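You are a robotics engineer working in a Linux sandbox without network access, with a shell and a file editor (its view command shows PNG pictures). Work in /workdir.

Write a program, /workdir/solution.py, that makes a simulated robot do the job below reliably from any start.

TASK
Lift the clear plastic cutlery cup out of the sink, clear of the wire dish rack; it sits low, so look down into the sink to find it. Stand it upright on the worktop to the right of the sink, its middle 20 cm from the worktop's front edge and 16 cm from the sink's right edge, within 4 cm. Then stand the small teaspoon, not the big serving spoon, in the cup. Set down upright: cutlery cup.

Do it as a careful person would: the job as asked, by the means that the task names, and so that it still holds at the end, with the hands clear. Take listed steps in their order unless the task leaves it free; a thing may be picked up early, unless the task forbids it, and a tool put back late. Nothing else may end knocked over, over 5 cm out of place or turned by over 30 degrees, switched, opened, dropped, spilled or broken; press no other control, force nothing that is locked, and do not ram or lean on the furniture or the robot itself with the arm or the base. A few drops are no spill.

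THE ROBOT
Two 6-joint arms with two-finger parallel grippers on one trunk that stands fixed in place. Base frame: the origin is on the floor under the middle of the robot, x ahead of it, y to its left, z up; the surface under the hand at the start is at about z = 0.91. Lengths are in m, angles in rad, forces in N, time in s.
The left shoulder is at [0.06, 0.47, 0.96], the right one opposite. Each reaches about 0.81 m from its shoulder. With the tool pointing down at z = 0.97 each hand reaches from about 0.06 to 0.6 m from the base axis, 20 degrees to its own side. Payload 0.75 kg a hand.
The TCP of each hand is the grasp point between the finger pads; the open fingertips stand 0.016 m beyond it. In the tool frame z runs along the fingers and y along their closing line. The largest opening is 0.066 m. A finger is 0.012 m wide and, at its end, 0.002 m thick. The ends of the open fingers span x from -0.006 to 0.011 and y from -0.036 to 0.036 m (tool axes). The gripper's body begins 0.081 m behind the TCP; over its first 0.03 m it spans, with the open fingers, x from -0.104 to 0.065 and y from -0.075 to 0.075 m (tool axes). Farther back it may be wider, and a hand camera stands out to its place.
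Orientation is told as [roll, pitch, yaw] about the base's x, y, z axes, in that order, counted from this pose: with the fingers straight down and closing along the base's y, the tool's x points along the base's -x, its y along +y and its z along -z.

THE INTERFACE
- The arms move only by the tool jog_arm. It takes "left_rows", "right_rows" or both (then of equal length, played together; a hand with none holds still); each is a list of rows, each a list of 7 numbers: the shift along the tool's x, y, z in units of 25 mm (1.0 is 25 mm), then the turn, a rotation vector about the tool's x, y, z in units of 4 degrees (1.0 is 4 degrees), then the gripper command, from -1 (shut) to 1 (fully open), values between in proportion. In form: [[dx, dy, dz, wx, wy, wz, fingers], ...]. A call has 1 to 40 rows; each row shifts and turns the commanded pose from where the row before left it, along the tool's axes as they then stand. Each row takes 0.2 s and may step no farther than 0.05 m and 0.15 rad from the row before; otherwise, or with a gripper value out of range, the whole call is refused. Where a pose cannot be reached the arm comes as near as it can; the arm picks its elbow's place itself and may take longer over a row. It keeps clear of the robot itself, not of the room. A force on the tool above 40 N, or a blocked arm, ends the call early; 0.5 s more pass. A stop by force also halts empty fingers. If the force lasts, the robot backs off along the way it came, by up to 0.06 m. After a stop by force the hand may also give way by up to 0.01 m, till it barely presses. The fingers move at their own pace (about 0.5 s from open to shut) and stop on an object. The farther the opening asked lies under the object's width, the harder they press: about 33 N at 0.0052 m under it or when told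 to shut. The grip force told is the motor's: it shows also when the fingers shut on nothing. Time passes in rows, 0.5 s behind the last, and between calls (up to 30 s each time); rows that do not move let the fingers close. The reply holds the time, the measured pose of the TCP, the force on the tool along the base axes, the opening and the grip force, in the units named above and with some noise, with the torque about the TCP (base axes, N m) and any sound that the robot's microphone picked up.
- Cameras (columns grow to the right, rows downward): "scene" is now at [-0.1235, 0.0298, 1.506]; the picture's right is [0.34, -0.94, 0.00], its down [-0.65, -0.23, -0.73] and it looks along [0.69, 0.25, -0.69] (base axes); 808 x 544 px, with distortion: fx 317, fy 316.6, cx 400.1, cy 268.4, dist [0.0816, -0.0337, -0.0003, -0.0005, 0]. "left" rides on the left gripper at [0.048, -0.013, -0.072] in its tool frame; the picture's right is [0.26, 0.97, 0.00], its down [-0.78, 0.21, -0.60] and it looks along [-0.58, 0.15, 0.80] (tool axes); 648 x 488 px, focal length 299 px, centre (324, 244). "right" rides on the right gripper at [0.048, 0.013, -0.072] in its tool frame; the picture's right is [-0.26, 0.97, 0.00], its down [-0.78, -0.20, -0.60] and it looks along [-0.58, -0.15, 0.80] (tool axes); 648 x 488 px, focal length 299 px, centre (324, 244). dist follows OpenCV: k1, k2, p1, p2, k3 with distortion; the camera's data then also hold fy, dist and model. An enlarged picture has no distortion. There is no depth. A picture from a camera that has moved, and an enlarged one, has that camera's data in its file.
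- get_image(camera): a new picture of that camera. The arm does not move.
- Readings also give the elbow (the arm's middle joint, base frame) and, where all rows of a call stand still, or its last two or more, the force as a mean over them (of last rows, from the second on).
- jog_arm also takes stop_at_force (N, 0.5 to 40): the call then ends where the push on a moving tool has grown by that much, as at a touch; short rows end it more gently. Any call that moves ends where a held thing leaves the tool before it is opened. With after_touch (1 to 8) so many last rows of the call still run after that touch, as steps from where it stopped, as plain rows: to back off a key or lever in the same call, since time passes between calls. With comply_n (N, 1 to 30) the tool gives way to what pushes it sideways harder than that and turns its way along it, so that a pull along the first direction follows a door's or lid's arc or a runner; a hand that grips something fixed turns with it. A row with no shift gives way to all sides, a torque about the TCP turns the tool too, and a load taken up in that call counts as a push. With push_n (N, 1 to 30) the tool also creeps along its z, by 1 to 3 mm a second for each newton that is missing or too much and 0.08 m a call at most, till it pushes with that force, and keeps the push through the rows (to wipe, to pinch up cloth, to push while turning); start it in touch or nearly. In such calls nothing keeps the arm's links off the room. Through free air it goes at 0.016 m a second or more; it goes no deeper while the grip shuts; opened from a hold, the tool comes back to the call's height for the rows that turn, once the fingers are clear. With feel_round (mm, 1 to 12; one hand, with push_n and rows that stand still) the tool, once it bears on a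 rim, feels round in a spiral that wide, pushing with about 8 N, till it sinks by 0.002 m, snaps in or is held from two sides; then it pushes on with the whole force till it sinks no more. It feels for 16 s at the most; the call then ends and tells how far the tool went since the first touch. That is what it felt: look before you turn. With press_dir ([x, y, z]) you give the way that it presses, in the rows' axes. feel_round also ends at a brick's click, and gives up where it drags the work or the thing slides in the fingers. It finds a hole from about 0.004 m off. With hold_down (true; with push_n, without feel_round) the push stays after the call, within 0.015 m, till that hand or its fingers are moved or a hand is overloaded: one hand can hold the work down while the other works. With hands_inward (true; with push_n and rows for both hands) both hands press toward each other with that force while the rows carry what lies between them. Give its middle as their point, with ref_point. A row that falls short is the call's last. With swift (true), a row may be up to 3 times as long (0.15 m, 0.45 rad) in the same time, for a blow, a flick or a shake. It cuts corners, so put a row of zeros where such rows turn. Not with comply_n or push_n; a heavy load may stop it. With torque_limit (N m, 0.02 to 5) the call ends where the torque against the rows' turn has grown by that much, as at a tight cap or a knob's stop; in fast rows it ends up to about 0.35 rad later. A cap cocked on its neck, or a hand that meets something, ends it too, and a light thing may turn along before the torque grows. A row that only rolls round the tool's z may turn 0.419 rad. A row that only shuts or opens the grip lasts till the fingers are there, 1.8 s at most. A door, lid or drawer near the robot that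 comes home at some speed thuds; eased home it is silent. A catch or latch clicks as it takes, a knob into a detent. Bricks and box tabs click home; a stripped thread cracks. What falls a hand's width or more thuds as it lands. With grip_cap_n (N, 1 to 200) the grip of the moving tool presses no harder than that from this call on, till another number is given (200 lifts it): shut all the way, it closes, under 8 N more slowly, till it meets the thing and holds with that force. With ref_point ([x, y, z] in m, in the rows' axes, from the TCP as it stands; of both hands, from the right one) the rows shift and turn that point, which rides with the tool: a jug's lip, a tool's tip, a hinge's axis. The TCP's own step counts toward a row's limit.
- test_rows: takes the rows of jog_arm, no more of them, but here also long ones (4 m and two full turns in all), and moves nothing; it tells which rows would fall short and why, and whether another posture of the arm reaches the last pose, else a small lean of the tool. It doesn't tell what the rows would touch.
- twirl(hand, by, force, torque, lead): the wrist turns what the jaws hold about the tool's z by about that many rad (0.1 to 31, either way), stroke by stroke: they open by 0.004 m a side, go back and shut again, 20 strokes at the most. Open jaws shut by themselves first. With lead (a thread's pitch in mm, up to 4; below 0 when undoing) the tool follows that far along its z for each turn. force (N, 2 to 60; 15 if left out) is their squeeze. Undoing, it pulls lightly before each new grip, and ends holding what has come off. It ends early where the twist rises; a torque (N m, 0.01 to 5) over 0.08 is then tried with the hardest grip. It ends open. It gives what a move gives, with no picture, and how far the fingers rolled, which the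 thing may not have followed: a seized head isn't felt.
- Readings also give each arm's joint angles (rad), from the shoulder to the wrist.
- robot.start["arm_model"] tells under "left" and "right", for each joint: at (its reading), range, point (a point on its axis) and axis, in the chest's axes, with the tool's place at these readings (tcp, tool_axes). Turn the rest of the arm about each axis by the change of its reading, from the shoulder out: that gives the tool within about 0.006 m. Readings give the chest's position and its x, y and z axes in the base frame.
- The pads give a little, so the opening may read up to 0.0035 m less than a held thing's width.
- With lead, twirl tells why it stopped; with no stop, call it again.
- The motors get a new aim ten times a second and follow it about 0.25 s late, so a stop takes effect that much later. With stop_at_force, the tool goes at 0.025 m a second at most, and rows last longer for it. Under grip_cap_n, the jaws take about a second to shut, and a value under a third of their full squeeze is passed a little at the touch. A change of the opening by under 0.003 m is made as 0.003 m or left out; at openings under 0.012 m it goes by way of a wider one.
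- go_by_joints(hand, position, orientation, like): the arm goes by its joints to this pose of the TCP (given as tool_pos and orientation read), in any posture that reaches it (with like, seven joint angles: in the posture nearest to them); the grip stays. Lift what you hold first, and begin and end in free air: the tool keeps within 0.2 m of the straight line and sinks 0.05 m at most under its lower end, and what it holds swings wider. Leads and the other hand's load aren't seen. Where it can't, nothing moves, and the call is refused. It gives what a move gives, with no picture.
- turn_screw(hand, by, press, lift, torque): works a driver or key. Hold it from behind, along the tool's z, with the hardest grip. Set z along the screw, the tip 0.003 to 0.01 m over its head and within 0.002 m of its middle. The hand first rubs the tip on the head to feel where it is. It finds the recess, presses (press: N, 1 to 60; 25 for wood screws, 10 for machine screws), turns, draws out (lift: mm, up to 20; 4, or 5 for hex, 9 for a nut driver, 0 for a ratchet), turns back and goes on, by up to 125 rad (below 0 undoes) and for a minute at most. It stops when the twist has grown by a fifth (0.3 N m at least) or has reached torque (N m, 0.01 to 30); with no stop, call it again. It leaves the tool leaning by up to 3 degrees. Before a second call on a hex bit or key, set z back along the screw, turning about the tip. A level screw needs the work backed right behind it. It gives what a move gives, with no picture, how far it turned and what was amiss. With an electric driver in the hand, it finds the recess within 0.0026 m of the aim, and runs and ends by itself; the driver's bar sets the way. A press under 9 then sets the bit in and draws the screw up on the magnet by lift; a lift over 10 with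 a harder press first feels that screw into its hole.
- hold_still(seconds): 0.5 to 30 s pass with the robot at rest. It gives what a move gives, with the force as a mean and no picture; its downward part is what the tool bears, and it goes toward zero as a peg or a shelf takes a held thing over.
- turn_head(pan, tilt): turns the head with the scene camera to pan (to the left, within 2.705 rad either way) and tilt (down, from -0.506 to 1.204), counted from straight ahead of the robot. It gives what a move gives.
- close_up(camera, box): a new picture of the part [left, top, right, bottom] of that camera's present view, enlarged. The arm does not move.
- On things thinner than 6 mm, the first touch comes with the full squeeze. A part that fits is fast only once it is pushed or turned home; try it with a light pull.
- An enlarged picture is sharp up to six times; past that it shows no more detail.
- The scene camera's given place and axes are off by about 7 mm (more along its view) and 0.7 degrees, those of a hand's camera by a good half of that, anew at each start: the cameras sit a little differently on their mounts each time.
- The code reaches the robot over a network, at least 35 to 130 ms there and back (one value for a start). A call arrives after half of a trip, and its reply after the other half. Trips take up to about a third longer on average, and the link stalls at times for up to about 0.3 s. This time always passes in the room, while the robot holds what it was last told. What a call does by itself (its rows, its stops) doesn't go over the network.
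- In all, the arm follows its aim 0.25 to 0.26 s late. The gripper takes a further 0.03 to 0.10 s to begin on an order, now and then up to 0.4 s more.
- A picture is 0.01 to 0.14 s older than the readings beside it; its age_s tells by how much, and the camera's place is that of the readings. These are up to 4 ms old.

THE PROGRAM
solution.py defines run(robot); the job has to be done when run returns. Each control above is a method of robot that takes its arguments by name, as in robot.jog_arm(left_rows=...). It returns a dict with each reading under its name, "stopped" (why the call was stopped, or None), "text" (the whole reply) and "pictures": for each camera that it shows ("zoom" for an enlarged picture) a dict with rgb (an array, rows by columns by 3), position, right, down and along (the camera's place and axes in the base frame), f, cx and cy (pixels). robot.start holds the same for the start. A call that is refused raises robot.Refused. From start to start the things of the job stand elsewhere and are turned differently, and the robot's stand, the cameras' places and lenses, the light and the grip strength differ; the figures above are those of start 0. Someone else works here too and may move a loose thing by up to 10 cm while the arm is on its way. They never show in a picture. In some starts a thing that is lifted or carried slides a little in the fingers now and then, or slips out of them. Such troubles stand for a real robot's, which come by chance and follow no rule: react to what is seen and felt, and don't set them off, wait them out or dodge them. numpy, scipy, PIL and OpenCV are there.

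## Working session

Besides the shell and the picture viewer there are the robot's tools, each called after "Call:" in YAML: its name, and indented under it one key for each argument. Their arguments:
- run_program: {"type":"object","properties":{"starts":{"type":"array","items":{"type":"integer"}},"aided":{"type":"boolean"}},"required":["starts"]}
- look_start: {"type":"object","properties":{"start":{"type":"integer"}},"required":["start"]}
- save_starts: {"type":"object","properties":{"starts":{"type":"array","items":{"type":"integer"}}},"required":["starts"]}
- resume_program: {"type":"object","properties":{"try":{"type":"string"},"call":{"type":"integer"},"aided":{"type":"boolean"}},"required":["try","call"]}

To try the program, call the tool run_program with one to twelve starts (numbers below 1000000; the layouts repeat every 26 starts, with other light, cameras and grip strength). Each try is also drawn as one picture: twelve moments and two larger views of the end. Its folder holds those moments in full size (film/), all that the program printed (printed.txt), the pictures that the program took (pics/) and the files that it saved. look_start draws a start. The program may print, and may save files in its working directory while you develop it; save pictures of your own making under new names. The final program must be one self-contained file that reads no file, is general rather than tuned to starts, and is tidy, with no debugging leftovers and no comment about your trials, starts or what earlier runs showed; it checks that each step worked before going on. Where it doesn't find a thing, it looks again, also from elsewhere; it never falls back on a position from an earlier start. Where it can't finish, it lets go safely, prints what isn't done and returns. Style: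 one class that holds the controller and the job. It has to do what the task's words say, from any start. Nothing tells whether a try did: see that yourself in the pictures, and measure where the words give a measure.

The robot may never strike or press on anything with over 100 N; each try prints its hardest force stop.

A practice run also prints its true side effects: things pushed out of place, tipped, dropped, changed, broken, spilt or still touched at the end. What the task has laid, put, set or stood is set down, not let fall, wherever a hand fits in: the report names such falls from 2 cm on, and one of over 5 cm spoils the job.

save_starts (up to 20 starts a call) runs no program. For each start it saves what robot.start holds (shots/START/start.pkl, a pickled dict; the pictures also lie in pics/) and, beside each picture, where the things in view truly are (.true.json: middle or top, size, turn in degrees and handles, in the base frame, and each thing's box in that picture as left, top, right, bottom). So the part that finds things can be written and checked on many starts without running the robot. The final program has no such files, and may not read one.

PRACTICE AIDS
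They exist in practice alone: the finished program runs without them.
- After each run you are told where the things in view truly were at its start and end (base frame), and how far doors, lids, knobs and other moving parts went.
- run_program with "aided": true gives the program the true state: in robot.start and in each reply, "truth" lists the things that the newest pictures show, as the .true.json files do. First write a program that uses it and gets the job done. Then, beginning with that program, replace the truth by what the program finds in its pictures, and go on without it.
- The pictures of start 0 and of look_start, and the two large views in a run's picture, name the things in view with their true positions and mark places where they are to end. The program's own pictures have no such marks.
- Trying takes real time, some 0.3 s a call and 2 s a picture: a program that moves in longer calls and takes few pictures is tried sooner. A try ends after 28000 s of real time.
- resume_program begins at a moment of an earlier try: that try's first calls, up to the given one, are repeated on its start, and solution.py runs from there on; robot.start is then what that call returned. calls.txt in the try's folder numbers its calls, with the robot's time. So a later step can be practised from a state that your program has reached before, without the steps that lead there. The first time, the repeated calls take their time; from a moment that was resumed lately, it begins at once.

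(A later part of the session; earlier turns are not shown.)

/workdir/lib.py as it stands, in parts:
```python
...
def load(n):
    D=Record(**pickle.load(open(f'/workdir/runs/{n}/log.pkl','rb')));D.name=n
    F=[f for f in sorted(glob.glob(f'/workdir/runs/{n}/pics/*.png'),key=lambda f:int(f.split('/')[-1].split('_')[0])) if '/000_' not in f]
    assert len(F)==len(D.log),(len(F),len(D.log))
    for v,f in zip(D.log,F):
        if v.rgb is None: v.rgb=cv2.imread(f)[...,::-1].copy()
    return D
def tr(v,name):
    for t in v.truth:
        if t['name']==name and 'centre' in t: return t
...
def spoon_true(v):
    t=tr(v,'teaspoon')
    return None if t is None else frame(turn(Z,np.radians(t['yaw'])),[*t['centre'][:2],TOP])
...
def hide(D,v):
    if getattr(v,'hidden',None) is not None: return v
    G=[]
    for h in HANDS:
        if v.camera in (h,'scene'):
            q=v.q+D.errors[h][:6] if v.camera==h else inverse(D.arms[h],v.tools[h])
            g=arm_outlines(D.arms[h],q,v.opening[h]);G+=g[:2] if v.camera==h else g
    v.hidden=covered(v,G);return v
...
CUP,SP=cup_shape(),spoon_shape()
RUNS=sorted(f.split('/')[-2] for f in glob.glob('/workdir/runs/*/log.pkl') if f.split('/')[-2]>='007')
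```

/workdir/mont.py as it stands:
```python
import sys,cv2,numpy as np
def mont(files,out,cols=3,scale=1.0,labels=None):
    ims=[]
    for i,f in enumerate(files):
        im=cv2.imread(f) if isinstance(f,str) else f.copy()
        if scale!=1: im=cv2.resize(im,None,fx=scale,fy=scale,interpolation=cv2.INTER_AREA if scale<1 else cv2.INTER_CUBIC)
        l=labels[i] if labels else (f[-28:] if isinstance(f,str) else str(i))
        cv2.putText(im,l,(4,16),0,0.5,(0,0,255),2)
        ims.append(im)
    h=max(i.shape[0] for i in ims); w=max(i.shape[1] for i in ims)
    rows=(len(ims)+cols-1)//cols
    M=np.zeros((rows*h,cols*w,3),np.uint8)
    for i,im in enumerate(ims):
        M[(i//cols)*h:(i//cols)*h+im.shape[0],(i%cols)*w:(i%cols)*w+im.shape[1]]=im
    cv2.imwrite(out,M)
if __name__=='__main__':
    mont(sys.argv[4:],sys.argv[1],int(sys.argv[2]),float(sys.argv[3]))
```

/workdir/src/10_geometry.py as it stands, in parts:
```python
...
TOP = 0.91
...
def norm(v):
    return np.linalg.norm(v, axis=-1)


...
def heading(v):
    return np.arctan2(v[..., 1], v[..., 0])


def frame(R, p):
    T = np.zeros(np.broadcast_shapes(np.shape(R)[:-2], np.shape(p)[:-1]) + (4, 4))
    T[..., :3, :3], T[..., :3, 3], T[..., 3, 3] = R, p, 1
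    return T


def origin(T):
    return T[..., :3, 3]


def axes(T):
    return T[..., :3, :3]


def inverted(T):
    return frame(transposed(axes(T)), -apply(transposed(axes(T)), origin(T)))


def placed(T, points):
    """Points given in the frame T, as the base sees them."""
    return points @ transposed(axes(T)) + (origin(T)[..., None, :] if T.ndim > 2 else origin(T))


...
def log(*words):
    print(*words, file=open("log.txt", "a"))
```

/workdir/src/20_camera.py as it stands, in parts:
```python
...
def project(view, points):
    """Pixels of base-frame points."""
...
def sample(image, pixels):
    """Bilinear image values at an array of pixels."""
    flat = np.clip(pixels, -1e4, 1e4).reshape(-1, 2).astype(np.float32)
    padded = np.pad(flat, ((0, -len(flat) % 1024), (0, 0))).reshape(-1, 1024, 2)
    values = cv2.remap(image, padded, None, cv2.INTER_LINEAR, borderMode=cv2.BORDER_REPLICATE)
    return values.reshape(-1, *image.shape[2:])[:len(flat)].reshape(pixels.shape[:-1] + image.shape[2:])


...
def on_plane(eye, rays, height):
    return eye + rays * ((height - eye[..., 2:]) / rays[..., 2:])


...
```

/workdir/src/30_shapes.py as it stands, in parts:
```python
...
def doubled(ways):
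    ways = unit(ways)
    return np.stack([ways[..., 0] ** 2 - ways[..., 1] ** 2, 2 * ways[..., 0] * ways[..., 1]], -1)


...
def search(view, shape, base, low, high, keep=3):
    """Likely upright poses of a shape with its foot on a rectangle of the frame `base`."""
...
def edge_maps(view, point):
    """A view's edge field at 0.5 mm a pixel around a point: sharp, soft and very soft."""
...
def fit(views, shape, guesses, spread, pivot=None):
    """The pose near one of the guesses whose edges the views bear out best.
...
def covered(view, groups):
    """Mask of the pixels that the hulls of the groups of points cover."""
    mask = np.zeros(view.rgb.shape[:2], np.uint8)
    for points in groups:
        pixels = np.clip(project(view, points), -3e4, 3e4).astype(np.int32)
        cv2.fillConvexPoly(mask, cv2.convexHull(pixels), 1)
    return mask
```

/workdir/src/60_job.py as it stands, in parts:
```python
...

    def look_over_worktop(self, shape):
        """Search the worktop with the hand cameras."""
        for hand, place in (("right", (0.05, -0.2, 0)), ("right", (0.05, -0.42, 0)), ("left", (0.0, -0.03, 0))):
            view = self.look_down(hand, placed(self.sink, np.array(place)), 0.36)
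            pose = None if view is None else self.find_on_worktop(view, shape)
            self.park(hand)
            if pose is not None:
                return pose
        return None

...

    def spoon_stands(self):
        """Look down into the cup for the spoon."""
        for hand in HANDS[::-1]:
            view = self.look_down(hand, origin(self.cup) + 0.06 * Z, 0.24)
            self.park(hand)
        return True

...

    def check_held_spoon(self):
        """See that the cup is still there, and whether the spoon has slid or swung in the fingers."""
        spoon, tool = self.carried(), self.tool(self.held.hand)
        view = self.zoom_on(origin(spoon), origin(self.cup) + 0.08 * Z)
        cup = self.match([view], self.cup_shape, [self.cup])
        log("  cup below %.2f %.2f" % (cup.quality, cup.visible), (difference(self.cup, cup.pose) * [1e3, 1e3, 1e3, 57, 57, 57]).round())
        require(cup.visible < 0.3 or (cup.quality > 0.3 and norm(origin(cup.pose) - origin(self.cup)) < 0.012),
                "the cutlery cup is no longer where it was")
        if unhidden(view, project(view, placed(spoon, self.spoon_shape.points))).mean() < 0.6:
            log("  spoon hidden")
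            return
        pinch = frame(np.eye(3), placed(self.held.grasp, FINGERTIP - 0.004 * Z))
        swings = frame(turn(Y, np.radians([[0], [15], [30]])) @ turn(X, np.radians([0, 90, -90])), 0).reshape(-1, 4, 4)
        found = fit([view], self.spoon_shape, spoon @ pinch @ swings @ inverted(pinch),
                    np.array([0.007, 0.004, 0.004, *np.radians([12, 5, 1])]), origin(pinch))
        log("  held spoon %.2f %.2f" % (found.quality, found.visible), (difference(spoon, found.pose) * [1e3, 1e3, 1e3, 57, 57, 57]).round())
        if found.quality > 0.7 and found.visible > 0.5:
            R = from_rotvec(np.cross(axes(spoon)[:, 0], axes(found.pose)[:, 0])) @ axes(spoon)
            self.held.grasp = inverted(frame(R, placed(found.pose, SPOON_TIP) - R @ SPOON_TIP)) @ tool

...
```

```bash
cd /workdir && cat > t9.py <<'EOF'
from lib import *
ims=[];lab=[]
for n in('009_start27','009_start34','009_start36'):
    D=load(n)
    print(' '.join(f'{i}{v.camera[0]}:{v.tag[:9]}' for i,v in enumerate(D.log[:75]) if v.tag not in('calibrate','find_on_worktop','check_held_cup')))
EOF
python t9.py
```

```text
0s:survey 1s:prepare 11s:look 14r:hover 15s:look 18l:look_into 19l:hover 24s:look 27r:hover 32s:look 35r:spoon_sta 36l:spoon_sta 37r:hover 38s:check_hel 39s:look 42r:hover 43s:look 46r:hover 47s:look 50r:hover 51s:look 54r:hover 55r:hover 56r:hover 57s:look 60r:hover 61r:hover 62s:look 65r:hover 66r:hover 67s:look 70r:hover 71s:look 74r:hover
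0s:survey 1s:prepare 11s:look 14l:look_into 15l:hover 20s:look 23r:hover 28s:look 31l:look_into 32l:look_into 33l:look_into 34l:look_into 35r:look_over 36r:hover 41s:look 44l:look_into 45l:look_into 46l:look_into 47l:look_into 48r:look_over 49r:hover 50s:look 53r:hover 58s:look 61r:spoon_sta 62l:spoon_sta 63r:hover 64s:check_hel 65s:look 68r:hover 73s:look
0s:survey 1s:prepare 11s:look 14r:hover 15s:look 18l:look_into 19l:hover 24s:look 27l:hover 32s:look 35r:spoon_sta 36l:spoon_sta 37l:hover 38s:check_hel 39s:look 42r:hover 43s:look 46r:hover 47s:look 50l:hover 55s:look 58l:hover 63s:look 66l:hover 71s:look 74l:hover
```

```bash
cd /workdir && cat > shm.py <<'EOF'
from lib import *
# python shm.py cols scale run:i,j,k run:...
ims=[];lab=[]
for a in sys.argv[3:]:
    n,I=a.split(':');L=load(n).log
    for i in map(int,I.split(',')):
        ims.append(cv2.resize(L[i].rgb[...,::-1],(648,436 if L[i].camera=='scene' else 488)));lab.append(f'{n[9:]} {i} {L[i].tag}')
mont(ims,'v/a.png',int(sys.argv[1]),float(sys.argv[2]),lab)
EOF
python shm.py 4 0.7 009_start27:35,36,41,42 009_start34:29,35,61,62 009_start36:35,36,41,42
```

```text
(no output)
```

View /workdir/v/a.png

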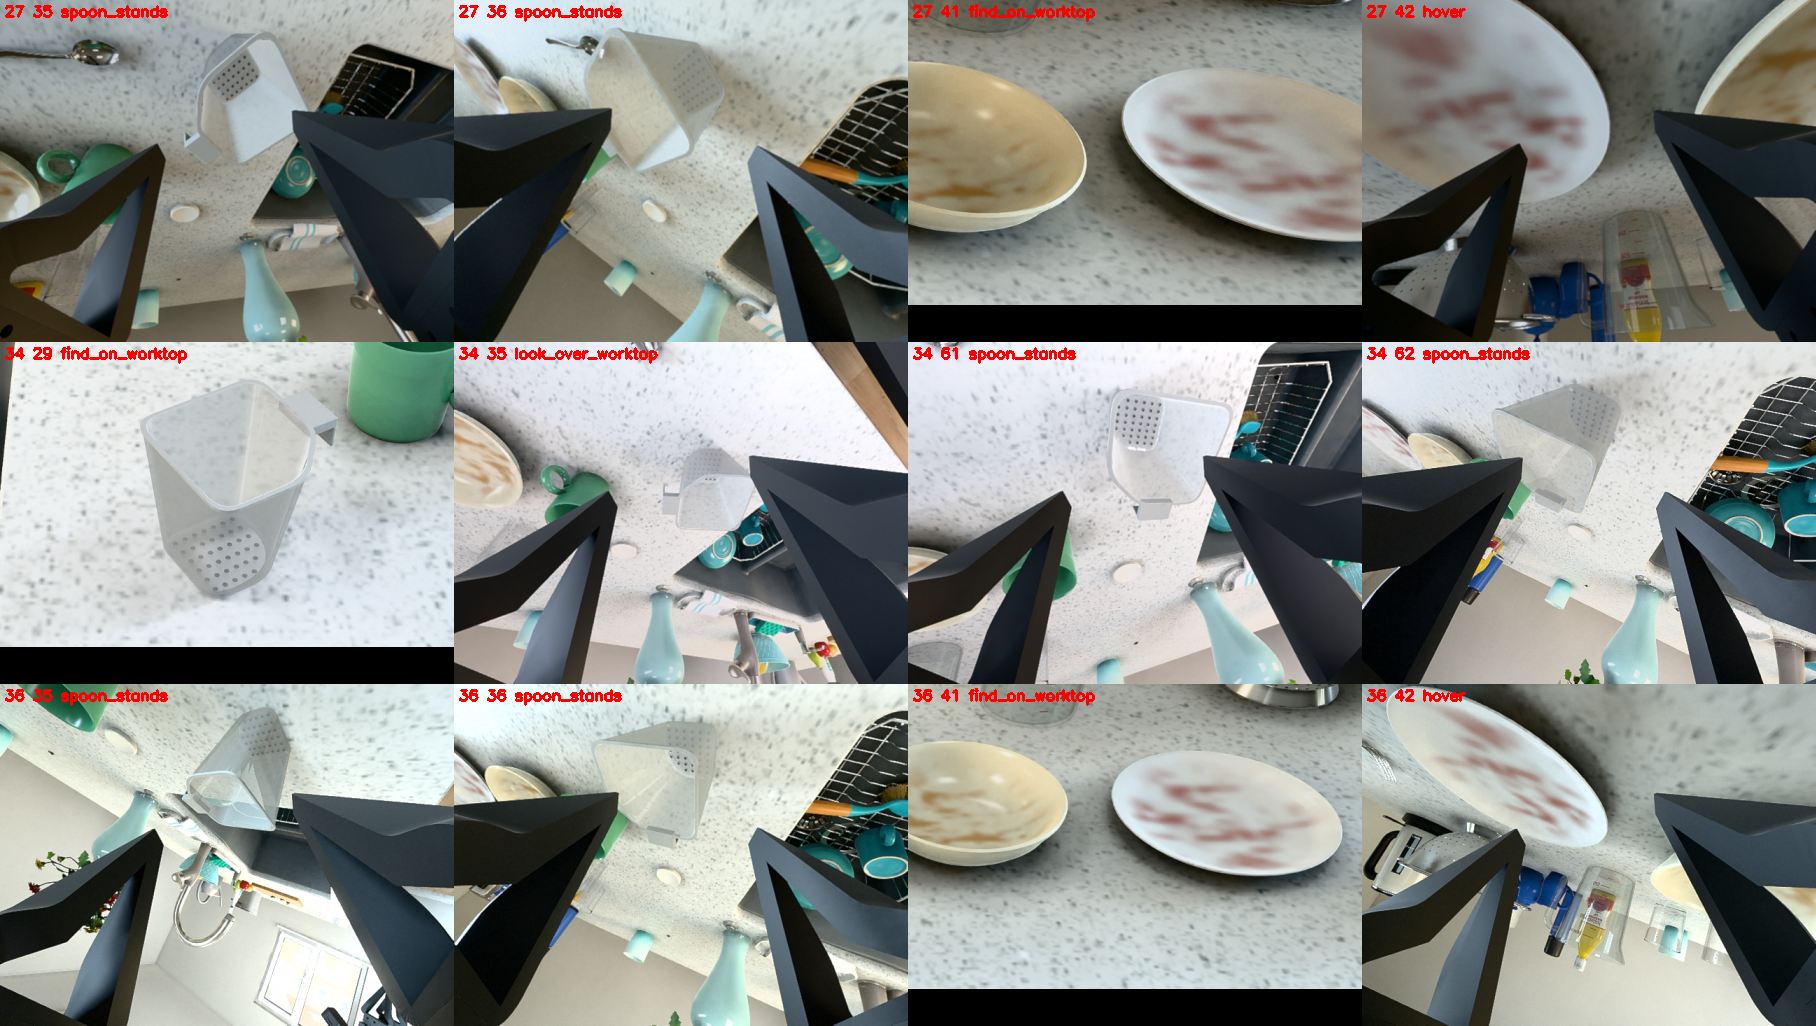

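```bash
cd /workdir && cat > t12.py <<'EOF'
from lib import *
r=np.radians
def parts(v,sh,T,masks):
    m=edge_maps(v,placed(T,sh.level*Z));P=placed(T,sh.points);px=project(v,P);val=sample(m.levels[0],(px+.5)*m.scale-.5)
    al=(val[:,:2]*doubled(project(v,placed(T,sh.points+.001*sh.ways))-px)).sum(-1)
    return [al[k].sum()/(val[k,3].sum()+1) for k in masks]+([val[:,2]@sh.shades/sh.edges.sum()] if sh is SP else [])
x,y,z=SP.points.T;e=SP.edges>0
MS=[e&(x<.0222)&(y>0),e&(x<.0222)&(y<0),e&(x>.0222)&(y>0),e&(x>.0222)&(y<0)]
x,y,z=CUP.points.T;rim=(z>.1)&(CUP.edges==1)
MC=[rim&(x>abs(y)),rim&(y>abs(x)),rim&(-x>abs(y)),rim&(-y>abs(x)),CUP.edges>1,z<.05]
out=[]
for n in RUNS:
    D=load(n);seen=0
    for i,v in enumerate(D.log[:70]):
        if v.tag in('map','look','look_over_worktop','spoon_stands'):
            hide(D,v)
            for sh,M in((SP,MS),(CUP,MC)):
                w=v
                if sh is SP: w=Record(**{**vars(v),'hidden':v.hidden|covered(v,[placed(D.sink,np.array([[a,b,0] for a in(-.005,.45) for b in(-.005,.3)]))])})
                if v.truth: T=(spoon_true if sh is SP else cup_true)(v);T=None if T is None or (sh is SP and tr(v,'teaspoon')['centre'][2]>.93) else T
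                else:
                    u=next((u for u in D.log[i+1:] if u.tag in('hover','look','spoon_stands')),v) if v.tag=='look' else v;T=u.spoon if sh is SP else u.cup
                    if sh is SP and any(u.tag=='check_held_spoon' for u in D.log[:i]): T=None
                for g in search(w,sh,D.sink,(D.edge,-.65),(.3,.15),keep=4):
                    f=fit([w],sh,[g],np.array([.005,.005,.001,r(sh.rocks),r(1),r(3)]))
                    near=T is not None and norm((origin(f.pose)-origin(T))[:2])<.025
                    good=near and abs(heading(axes(inverted(T)@f.pose)[:,0]))<.2
                    out.append((n,i,v.camera,sh.name,'T' if good else 'n' if near else 'F',f.support,f.visible,parts(w,sh,f.pose,M),placed(inverted(D.sink),origin(f.pose))))
pickle.dump(out,open('v/parts.pkl','wb'))
EOF
time python t12.py; cat > t13.py <<'EOF'
from lib import *
O=pickle.load(open('v/parts.pkl','rb'))
def show(o): print(o[0][4:],o[1],o[2][0],o[4],'%.2f %.2f'%o[5:7],np.round(o[7],2),o[8][:2].round(2))
for nm in('teaspoon','cutlery cup'):
    A=[o for o in O if o[3]==nm];print(nm,{k:sum(o[4]==k for o in A) for k in'TnF'})
    key=(lambda o:min(o[7][:4])) if nm=='teaspoon' else (lambda o:o[5])
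    for o in sorted([o for o in A if o[4]=='T'],key=key)[:9]: show(o)
    for o in sorted([o for o in A if o[4]=='F'],key=key)[-12:]: show(o)
EOF
python t13.py
```

```text
Still running in the background as job /tmp/bash_jobs.1000/f683a516528b (pid 3187).
```

```bash
cat /tmp/bash_jobs.1000/f683a516528b/stdout /tmp/bash_jobs.1000/f683a516528b/stderr
```

```text
teaspoon {'T': 59, 'n': 21, 'F': 264}
start36 11 s T 0.96 1.00 [0.62 0.72 0.31 0.13 0.45] [ 0.04 -0.39]
start1 26 s T 1.03 1.00 [0.61 0.8  0.73 0.14 0.42] [ 0.18 -0.16]
start6 61 s T 1.09 1.00 [0.48 0.7  0.53 0.22 0.57] [ 0.09 -0.35]
start9 24 s T 1.03 1.00 [0.59 0.23 0.35 0.59 0.59] [ 0.   -0.37]
start27 32 s T 1.03 1.00 [0.38 0.6  0.59 0.23 0.56] [ 0.09 -0.35]
start2 47 s T 0.95 1.00 [0.45 0.45 0.58 0.24 0.5 ] [ 0.08 -0.41]
start9 34 s T 1.03 1.00 [0.58 0.24 0.32 0.59 0.59] [ 0.   -0.37]
start27 24 s T 1.03 1.00 [0.38 0.65 0.5  0.25 0.56] [ 0.09 -0.35]
start27 15 s T 1.03 1.00 [0.41 0.61 0.52 0.25 0.55] [ 0.09 -0.35]
start27 47 s F 0.75 1.00 [0.58 0.4  0.35 0.39 0.3 ] [ 0.27 -0.64]
start27 36 l F 0.87 1.00 [0.69 0.68 0.35 0.52 0.27] [ 0.2  -0.64]
start27 57 s F 0.78 1.00 [0.64 0.35 0.39 0.38 0.31] [ 0.27 -0.64]
start34 50 s F 0.93 1.00 [0.67 0.63 0.38 0.36 0.37] [ 0.22 -0.66]
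start27 62 s F 0.77 1.00 [0.62 0.38 0.36 0.4  0.31] [ 0.27 -0.64]
start27 11 s F 0.79 1.00 [0.63 0.39 0.4  0.36 0.31] [ 0.27 -0.64]
start27 67 s F 0.79 1.00 [0.63 0.43 0.38 0.37 0.31] [ 0.27 -0.64]
start8 12 s F 0.89 1.00 [0.63 0.62 0.37 0.42 0.34] [ 0.23 -0.66]
start27 15 s F 0.78 1.00 [0.65 0.37 0.38 0.38 0.32] [ 0.27 -0.64]
start36 36 l F 0.53 0.47 [0.69 0.62 0.4  0.7  0.25] [ 0.24 -0.6 ]
start6 12 s F 0.77 1.00 [0.49 0.44 0.43 0.5  0.29] [ 0.25 -0.64]
start34 62 l F 1.04 0.97 [0.58 0.58 0.48 0.48 0.5 ] [ 0.25 -0.64]
cutlery cup {'T': 58, 'n': 34, 'F': 252}
start34 28 s T 0.37 1.00 [0.43 0.49 0.4  0.31 0.56 0.15] [ 0.09 -0.16]
start2 59 s T 0.42 1.00 [0.53 0.59 0.5  0.3  0.64 0.07] [ 0.09 -0.16]
start34 41 s T 0.42 1.00 [0.3  0.47 0.47 0.26 0.22 0.62] [ 0.08 -0.16]
start2 44 s T 0.42 1.00 [0.6  0.58 0.5  0.29 0.59 0.11] [ 0.09 -0.16]
start2 47 s T 0.43 1.00 [0.6  0.55 0.48 0.3  0.61 0.15] [ 0.09 -0.16]
start27 47 s T 0.43 1.00 [0.55 0.58 0.35 0.29 0.31 0.42] [ 0.07 -0.15]
start9 46 s T 0.44 1.00 [0.56 0.5  0.45 0.38 0.21 0.4 ] [ 0.08 -0.17]
start9 34 s T 0.46 1.00 [0.53 0.57 0.46 0.43 0.64 0.2 ] [ 0.08 -0.16]
start34 65 s T 0.46 1.00 [0.59 0.56 0.38 0.4  0.3  0.43] [ 0.08 -0.16]
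start36 11 s F 0.36 1.00 [0.25 0.55 0.39 0.56 0.3  0.11] [0.05 0.01]
start36 39 s F 0.36 1.00 [0.28 0.55 0.39 0.56 0.3  0.11] [0.05 0.01]
start36 43 s F 0.36 1.00 [0.27 0.54 0.38 0.58 0.31 0.12] [0.05 0.01]
start23 15 s F 0.36 1.00 [0.26 0.54 0.43 0.61 0.23 0.11] [0.04 0.04]
start9 12 s F 0.36 1.00 [0.25 0.51 0.41 0.57 0.36 0.11] [0.06 0.02]
start10 69 s F 0.36 1.00 [0.78 0.19 0.55 0.39 0.18 0.08] [ 0.03 -0.  ]
start23 65 s F 0.36 1.00 [0.22 0.6  0.42 0.64 0.15 0.13] [0.04 0.04]
start9 46 s F 0.37 1.00 [0.23 0.51 0.44 0.62 0.32 0.12] [0.06 0.02]
start36 32 s F 0.37 1.00 [0.3  0.58 0.38 0.57 0.31 0.12] [0.05 0.01]
start23 53 s F 0.37 1.00 [0.22 0.52 0.48 0.6  0.31 0.13] [0.04 0.04]
start34 48 r F 0.44 0.90 [0.46 0.65 0.48 0.39 0.56 0.45] [ 0.08 -0.16]
start34 35 r F 0.45 0.92 [0.45 0.63 0.51 0.37 0.55 0.45] [ 0.08 -0.16]

real	11m35.798s
user	11m22.873s
sys	0m10.209s
```

```bash
cd /workdir && cat > t12.py <<'EOF'
from lib import *
r=np.radians
cv2.setNumThreads(1)
out=[]
for n in RUNS[int(sys.argv[1])::2]:
    D=load(n);k=0
    for i,v in enumerate(D.log[:66]):
        given=any(u.tag=='check_held_spoon' for u in D.log[:i])
        if v.truth:
            T=spoon_true(v);T=None if T is None or tr(v,'teaspoon')['centre'][2]>.93 else T
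        else:
            u=next((u for u in D.log[i+1:] if u.tag in('hover','look','spoon_stands')),v) if v.tag in('look','find_on_worktop') else v;T=None if given else u.spoon
        wide=v.tag in('map','look','look_over_worktop','spoon_stands') or (v.tag=='cal' and v.camera!='scene' and i%2)
        close=v.tag in('spoon hover','hover','find_on_worktop')
        if not(wide or close): continue
        hide(D,v);w=Record(**{**vars(v),'hidden':v.hidden|covered(v,[placed(D.sink,np.array([[a,b,0] for a in(-.005,.45) for b in(-.005,.3)]))])})
        if wide: G=search(w,SP,D.sink,(D.edge,-.75),(.35,.15),keep=3)
        else:
            c=on_plane(origin(v.pose),axes(v.pose)[:,2] if v.camera=='scene' else origin(v.tools[v.camera]@frame(np.eye(3),[0,0,.09]))-origin(v.pose),TOP)
            if v.camera!='scene' and v.tools[v.camera][2,3]<TOP: continue
            G=search(w,SP,frame(np.eye(3),c),(-.08,-.08),(.08,.08),keep=1)
        for g in G:
            f=fit([w],SP,[g],np.array([.005,.005,.001,r(8),r(1),r(3)]))
            near=T is not None and norm((origin(f.pose)-origin(T))[:2])<.03
            good=near and abs(heading(axes(inverted(T)@f.pose)[:,0]))<.2
            out.append((n,i,v.tag,'T' if good else 'n' if near else 'F',f.support,f.visible,f.pose))
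pickle.dump(out,open('v/cand%s.pkl'%sys.argv[1],'wb'))
EOF
(OMP_NUM_THREADS=1 python t12.py 0 & OMP_NUM_THREADS=1 python t12.py 1; wait); python - <<'EOF'
from lib import *
import json
P=[]
for s in range(26):
    T={}
    for f in glob.glob(f'/workdir/shots/{s}/pics/*.true.json'):
        for t in json.load(open(f))['things']:
            if 'centre' in t: T[t['name']]=t
    st=(np.array(T['cutlery cup']['centre'])-[0.468,0.162,0.709])*[1,1,0]
    P.append(np.array(T['teaspoon']['centre'])[:2]-st[:2]-[.369,.075])
P=np.array(P);print(P.min(0),P.max(0))
EOF
```

```text
[-0.069 -0.491] [ 0.178 -0.163]
```

```bash
cd /workdir && cat > t13.py <<'EOF'
from lib import *
O=sum([pickle.load(open(f'v/cand{k}.pkl','rb')) for k in(0,1)],[]);O=[o for o in O if o[4]>.6];O.sort(key=lambda o:o[0])
def feats(v,T):
    L=np.log(v.rgb.astype(np.float32).mean(-1)+40)
    x=np.linspace(-.06,.015,38);z=np.interp(x,[-.06,-.04,.016],[.003,.0045,.013]);y=np.arange(-.016,.0161,.001)
    P=np.stack(np.broadcast_arrays(x[:,None],y[None],z[:,None]),-1);a=sample(L,project(v,placed(T,P)))
    c,l,r_=a[:,12:21].min(1).mean(),a[:,:9].min(1).mean(),a[:,24:].min(1).mean()
    ang=np.linspace(-2.4,2.4,40);rad=np.arange(-.010,.0161,.001)
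    B=np.stack(np.broadcast_arrays(.046+(.0235+rad)*np.cos(ang)[:,None],(.0143+rad)*np.sin(ang)[:,None],.0095),-1);b=sample(L,project(v,placed(T,B)))
    inner,outer=b[:,2:11].min(1),b[:,16:25].min(1);d=(outer-inner).reshape(4,10).mean(1)
    return min(l,r_)-c,abs(l-r_),d.min(),np.sort(d)[1],d.mean()
R=[];cur=None
for o in O:
    if cur is None or cur.name!=o[0]: cur=load(o[0])
    v=cur.log[o[1]];R.append((o,feats(v,o[6]),placed(inverted(cur.sink),origin(o[6])),v.camera[0]))
pickle.dump(R,open('v/feat.pkl','wb'))
def show(q): o,f,p,c=q;print(o[0][4:],o[1],c,o[2][:6],o[3],'%.2f %.2f'%o[4:6],np.round(f,2),p[:2].round(2))
print({k:sum(q[0][3]==k for q in R) for k in'TnF'})
key=lambda q:min(q[1][0],q[1][3])
for q in sorted([q for q in R if q[0][3]=='T'],key=key)[:14]: show(q)
for q in sorted([q for q in R if q[0][3]=='F'],key=key)[-22:]: show(q)
EOF
python t13.py
```

```text
{'T': 128, 'n': 30, 'F': 254}
start18 3 r cal T 0.84 0.64 [-0.06  0.83  0.09  0.86  0.73] [ 0.08 -0.29]
start23 13 r spoon  T 0.96 0.66 [ 0.6   0.38 -0.   -0.    0.1 ] [ 0.04 -0.24]
start8 7 l cal T 0.72 0.89 [ 0.02  0.24 -0.44  0.31  0.16] [-0.03 -0.36]
start23 54 r spoon  T 1.05 0.61 [0.61 0.14 0.02 0.04 0.23] [-0.04 -0.33]
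start18 9 l cal T 0.66 0.39 [ 0.57  0.09 -0.01  0.05  0.32] [ 0.08 -0.29]
start8 39 r spoon  T 0.78 0.57 [0.52 0.   0.04 0.06 0.12] [-0.03 -0.37]
start8 5 r cal T 0.62 0.61 [0.07 0.13 0.54 0.9  0.88] [-0.02 -0.37]
start1 27 r spoon  T 1.00 0.61 [ 0.71  0.03 -0.04  0.09  0.31] [ 0.18 -0.17]
start18 45 r spoon  T 1.07 0.69 [0.72 0.15 0.08 0.11 0.21] [-0.   -0.36]
start27 12 s find_o T 0.88 0.55 [0.69 0.02 0.   0.11 0.23] [ 0.18 -0.17]
start3 26 r spoon  T 0.70 1.00 [0.13 0.11 0.44 0.57 0.57] [-0.05 -0.22]
start8 9 l cal T 0.91 1.00 [0.13 0.02 0.24 0.63 0.69] [-0.03 -0.37]
start2 5 r cal T 1.02 0.96 [0.14 0.19 0.37 0.42 0.5 ] [ 0.14 -0.18]
start6 47 s map T 1.10 1.00 [0.17 0.31 0.49 0.78 0.87] [ 0.11 -0.35]
start1 26 s map F 0.90 1.00 [0.3  0.29 0.1  0.37 0.7 ] [ 0.2  -0.71]
start3 25 s map F 0.87 1.00 [0.36 0.96 0.08 0.3  0.51] [ 0.22 -0.66]
start18 9 l cal F 0.88 1.00 [ 0.3   0.51 -0.16  0.36  0.35] [ 0.28 -0.42]
start36 15 s look F 0.85 1.00 [0.39 0.82 0.12 0.3  0.53] [ 0.22 -0.66]
start27 43 s look F 0.92 1.00 [0.3  0.34 0.01 0.3  0.54] [ 0.2  -0.72]
start34 20 s look F 0.92 1.00 [0.49 0.73 0.12 0.3  0.56] [ 0.22 -0.66]
start3 12 s map F 0.87 1.00 [0.34 0.98 0.1  0.31 0.51] [ 0.22 -0.66]
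start34 28 s look F 0.92 1.00 [0.49 0.82 0.13 0.31 0.58] [ 0.22 -0.66]
start34 11 s look F 0.92 1.00 [0.48 0.73 0.11 0.31 0.57] [ 0.22 -0.66]
start2 44 s map F 0.80 1.00 [0.31 0.6  0.07 0.37 0.46] [ 0.26 -0.64]
start34 58 s look F 0.91 1.00 [0.49 0.74 0.1  0.31 0.6 ] [ 0.22 -0.66]
start2 24 s map F 0.79 1.00 [0.31 0.66 0.03 0.35 0.48] [ 0.27 -0.64]
start2 59 s map F 0.82 1.00 [0.34 0.59 0.04 0.31 0.47] [ 0.26 -0.64]
start34 50 s look F 0.93 1.00 [0.48 0.71 0.11 0.32 0.57] [ 0.22 -0.66]
start34 65 s look F 0.91 1.00 [0.48 0.74 0.11 0.32 0.58] [ 0.23 -0.66]
start2 12 s map F 0.80 1.00 [0.33 0.56 0.04 0.4  0.48] [ 0.26 -0.64]
start36 43 s look F 0.77 1.00 [0.33 0.36 0.08 0.44 0.62] [ 0.23 -0.64]
start36 63 s look F 0.76 1.00 [0.35 0.31 0.11 0.44 0.63] [ 0.23 -0.64]
start34 58 s look F 0.82 1.00 [ 0.41  0.72 -0.02  0.37  0.6 ] [ 0.26 -0.64]
start34 50 s look F 0.81 1.00 [ 0.42  0.7  -0.02  0.38  0.61] [ 0.26 -0.64]
start34 41 s look F 0.80 1.00 [ 0.4   0.68 -0.03  0.42  0.6 ] [ 0.26 -0.64]
start3 9 l cal F 0.97 1.00 [0.57 0.05 0.12 0.41 0.62] [ 0.29 -0.65]
```

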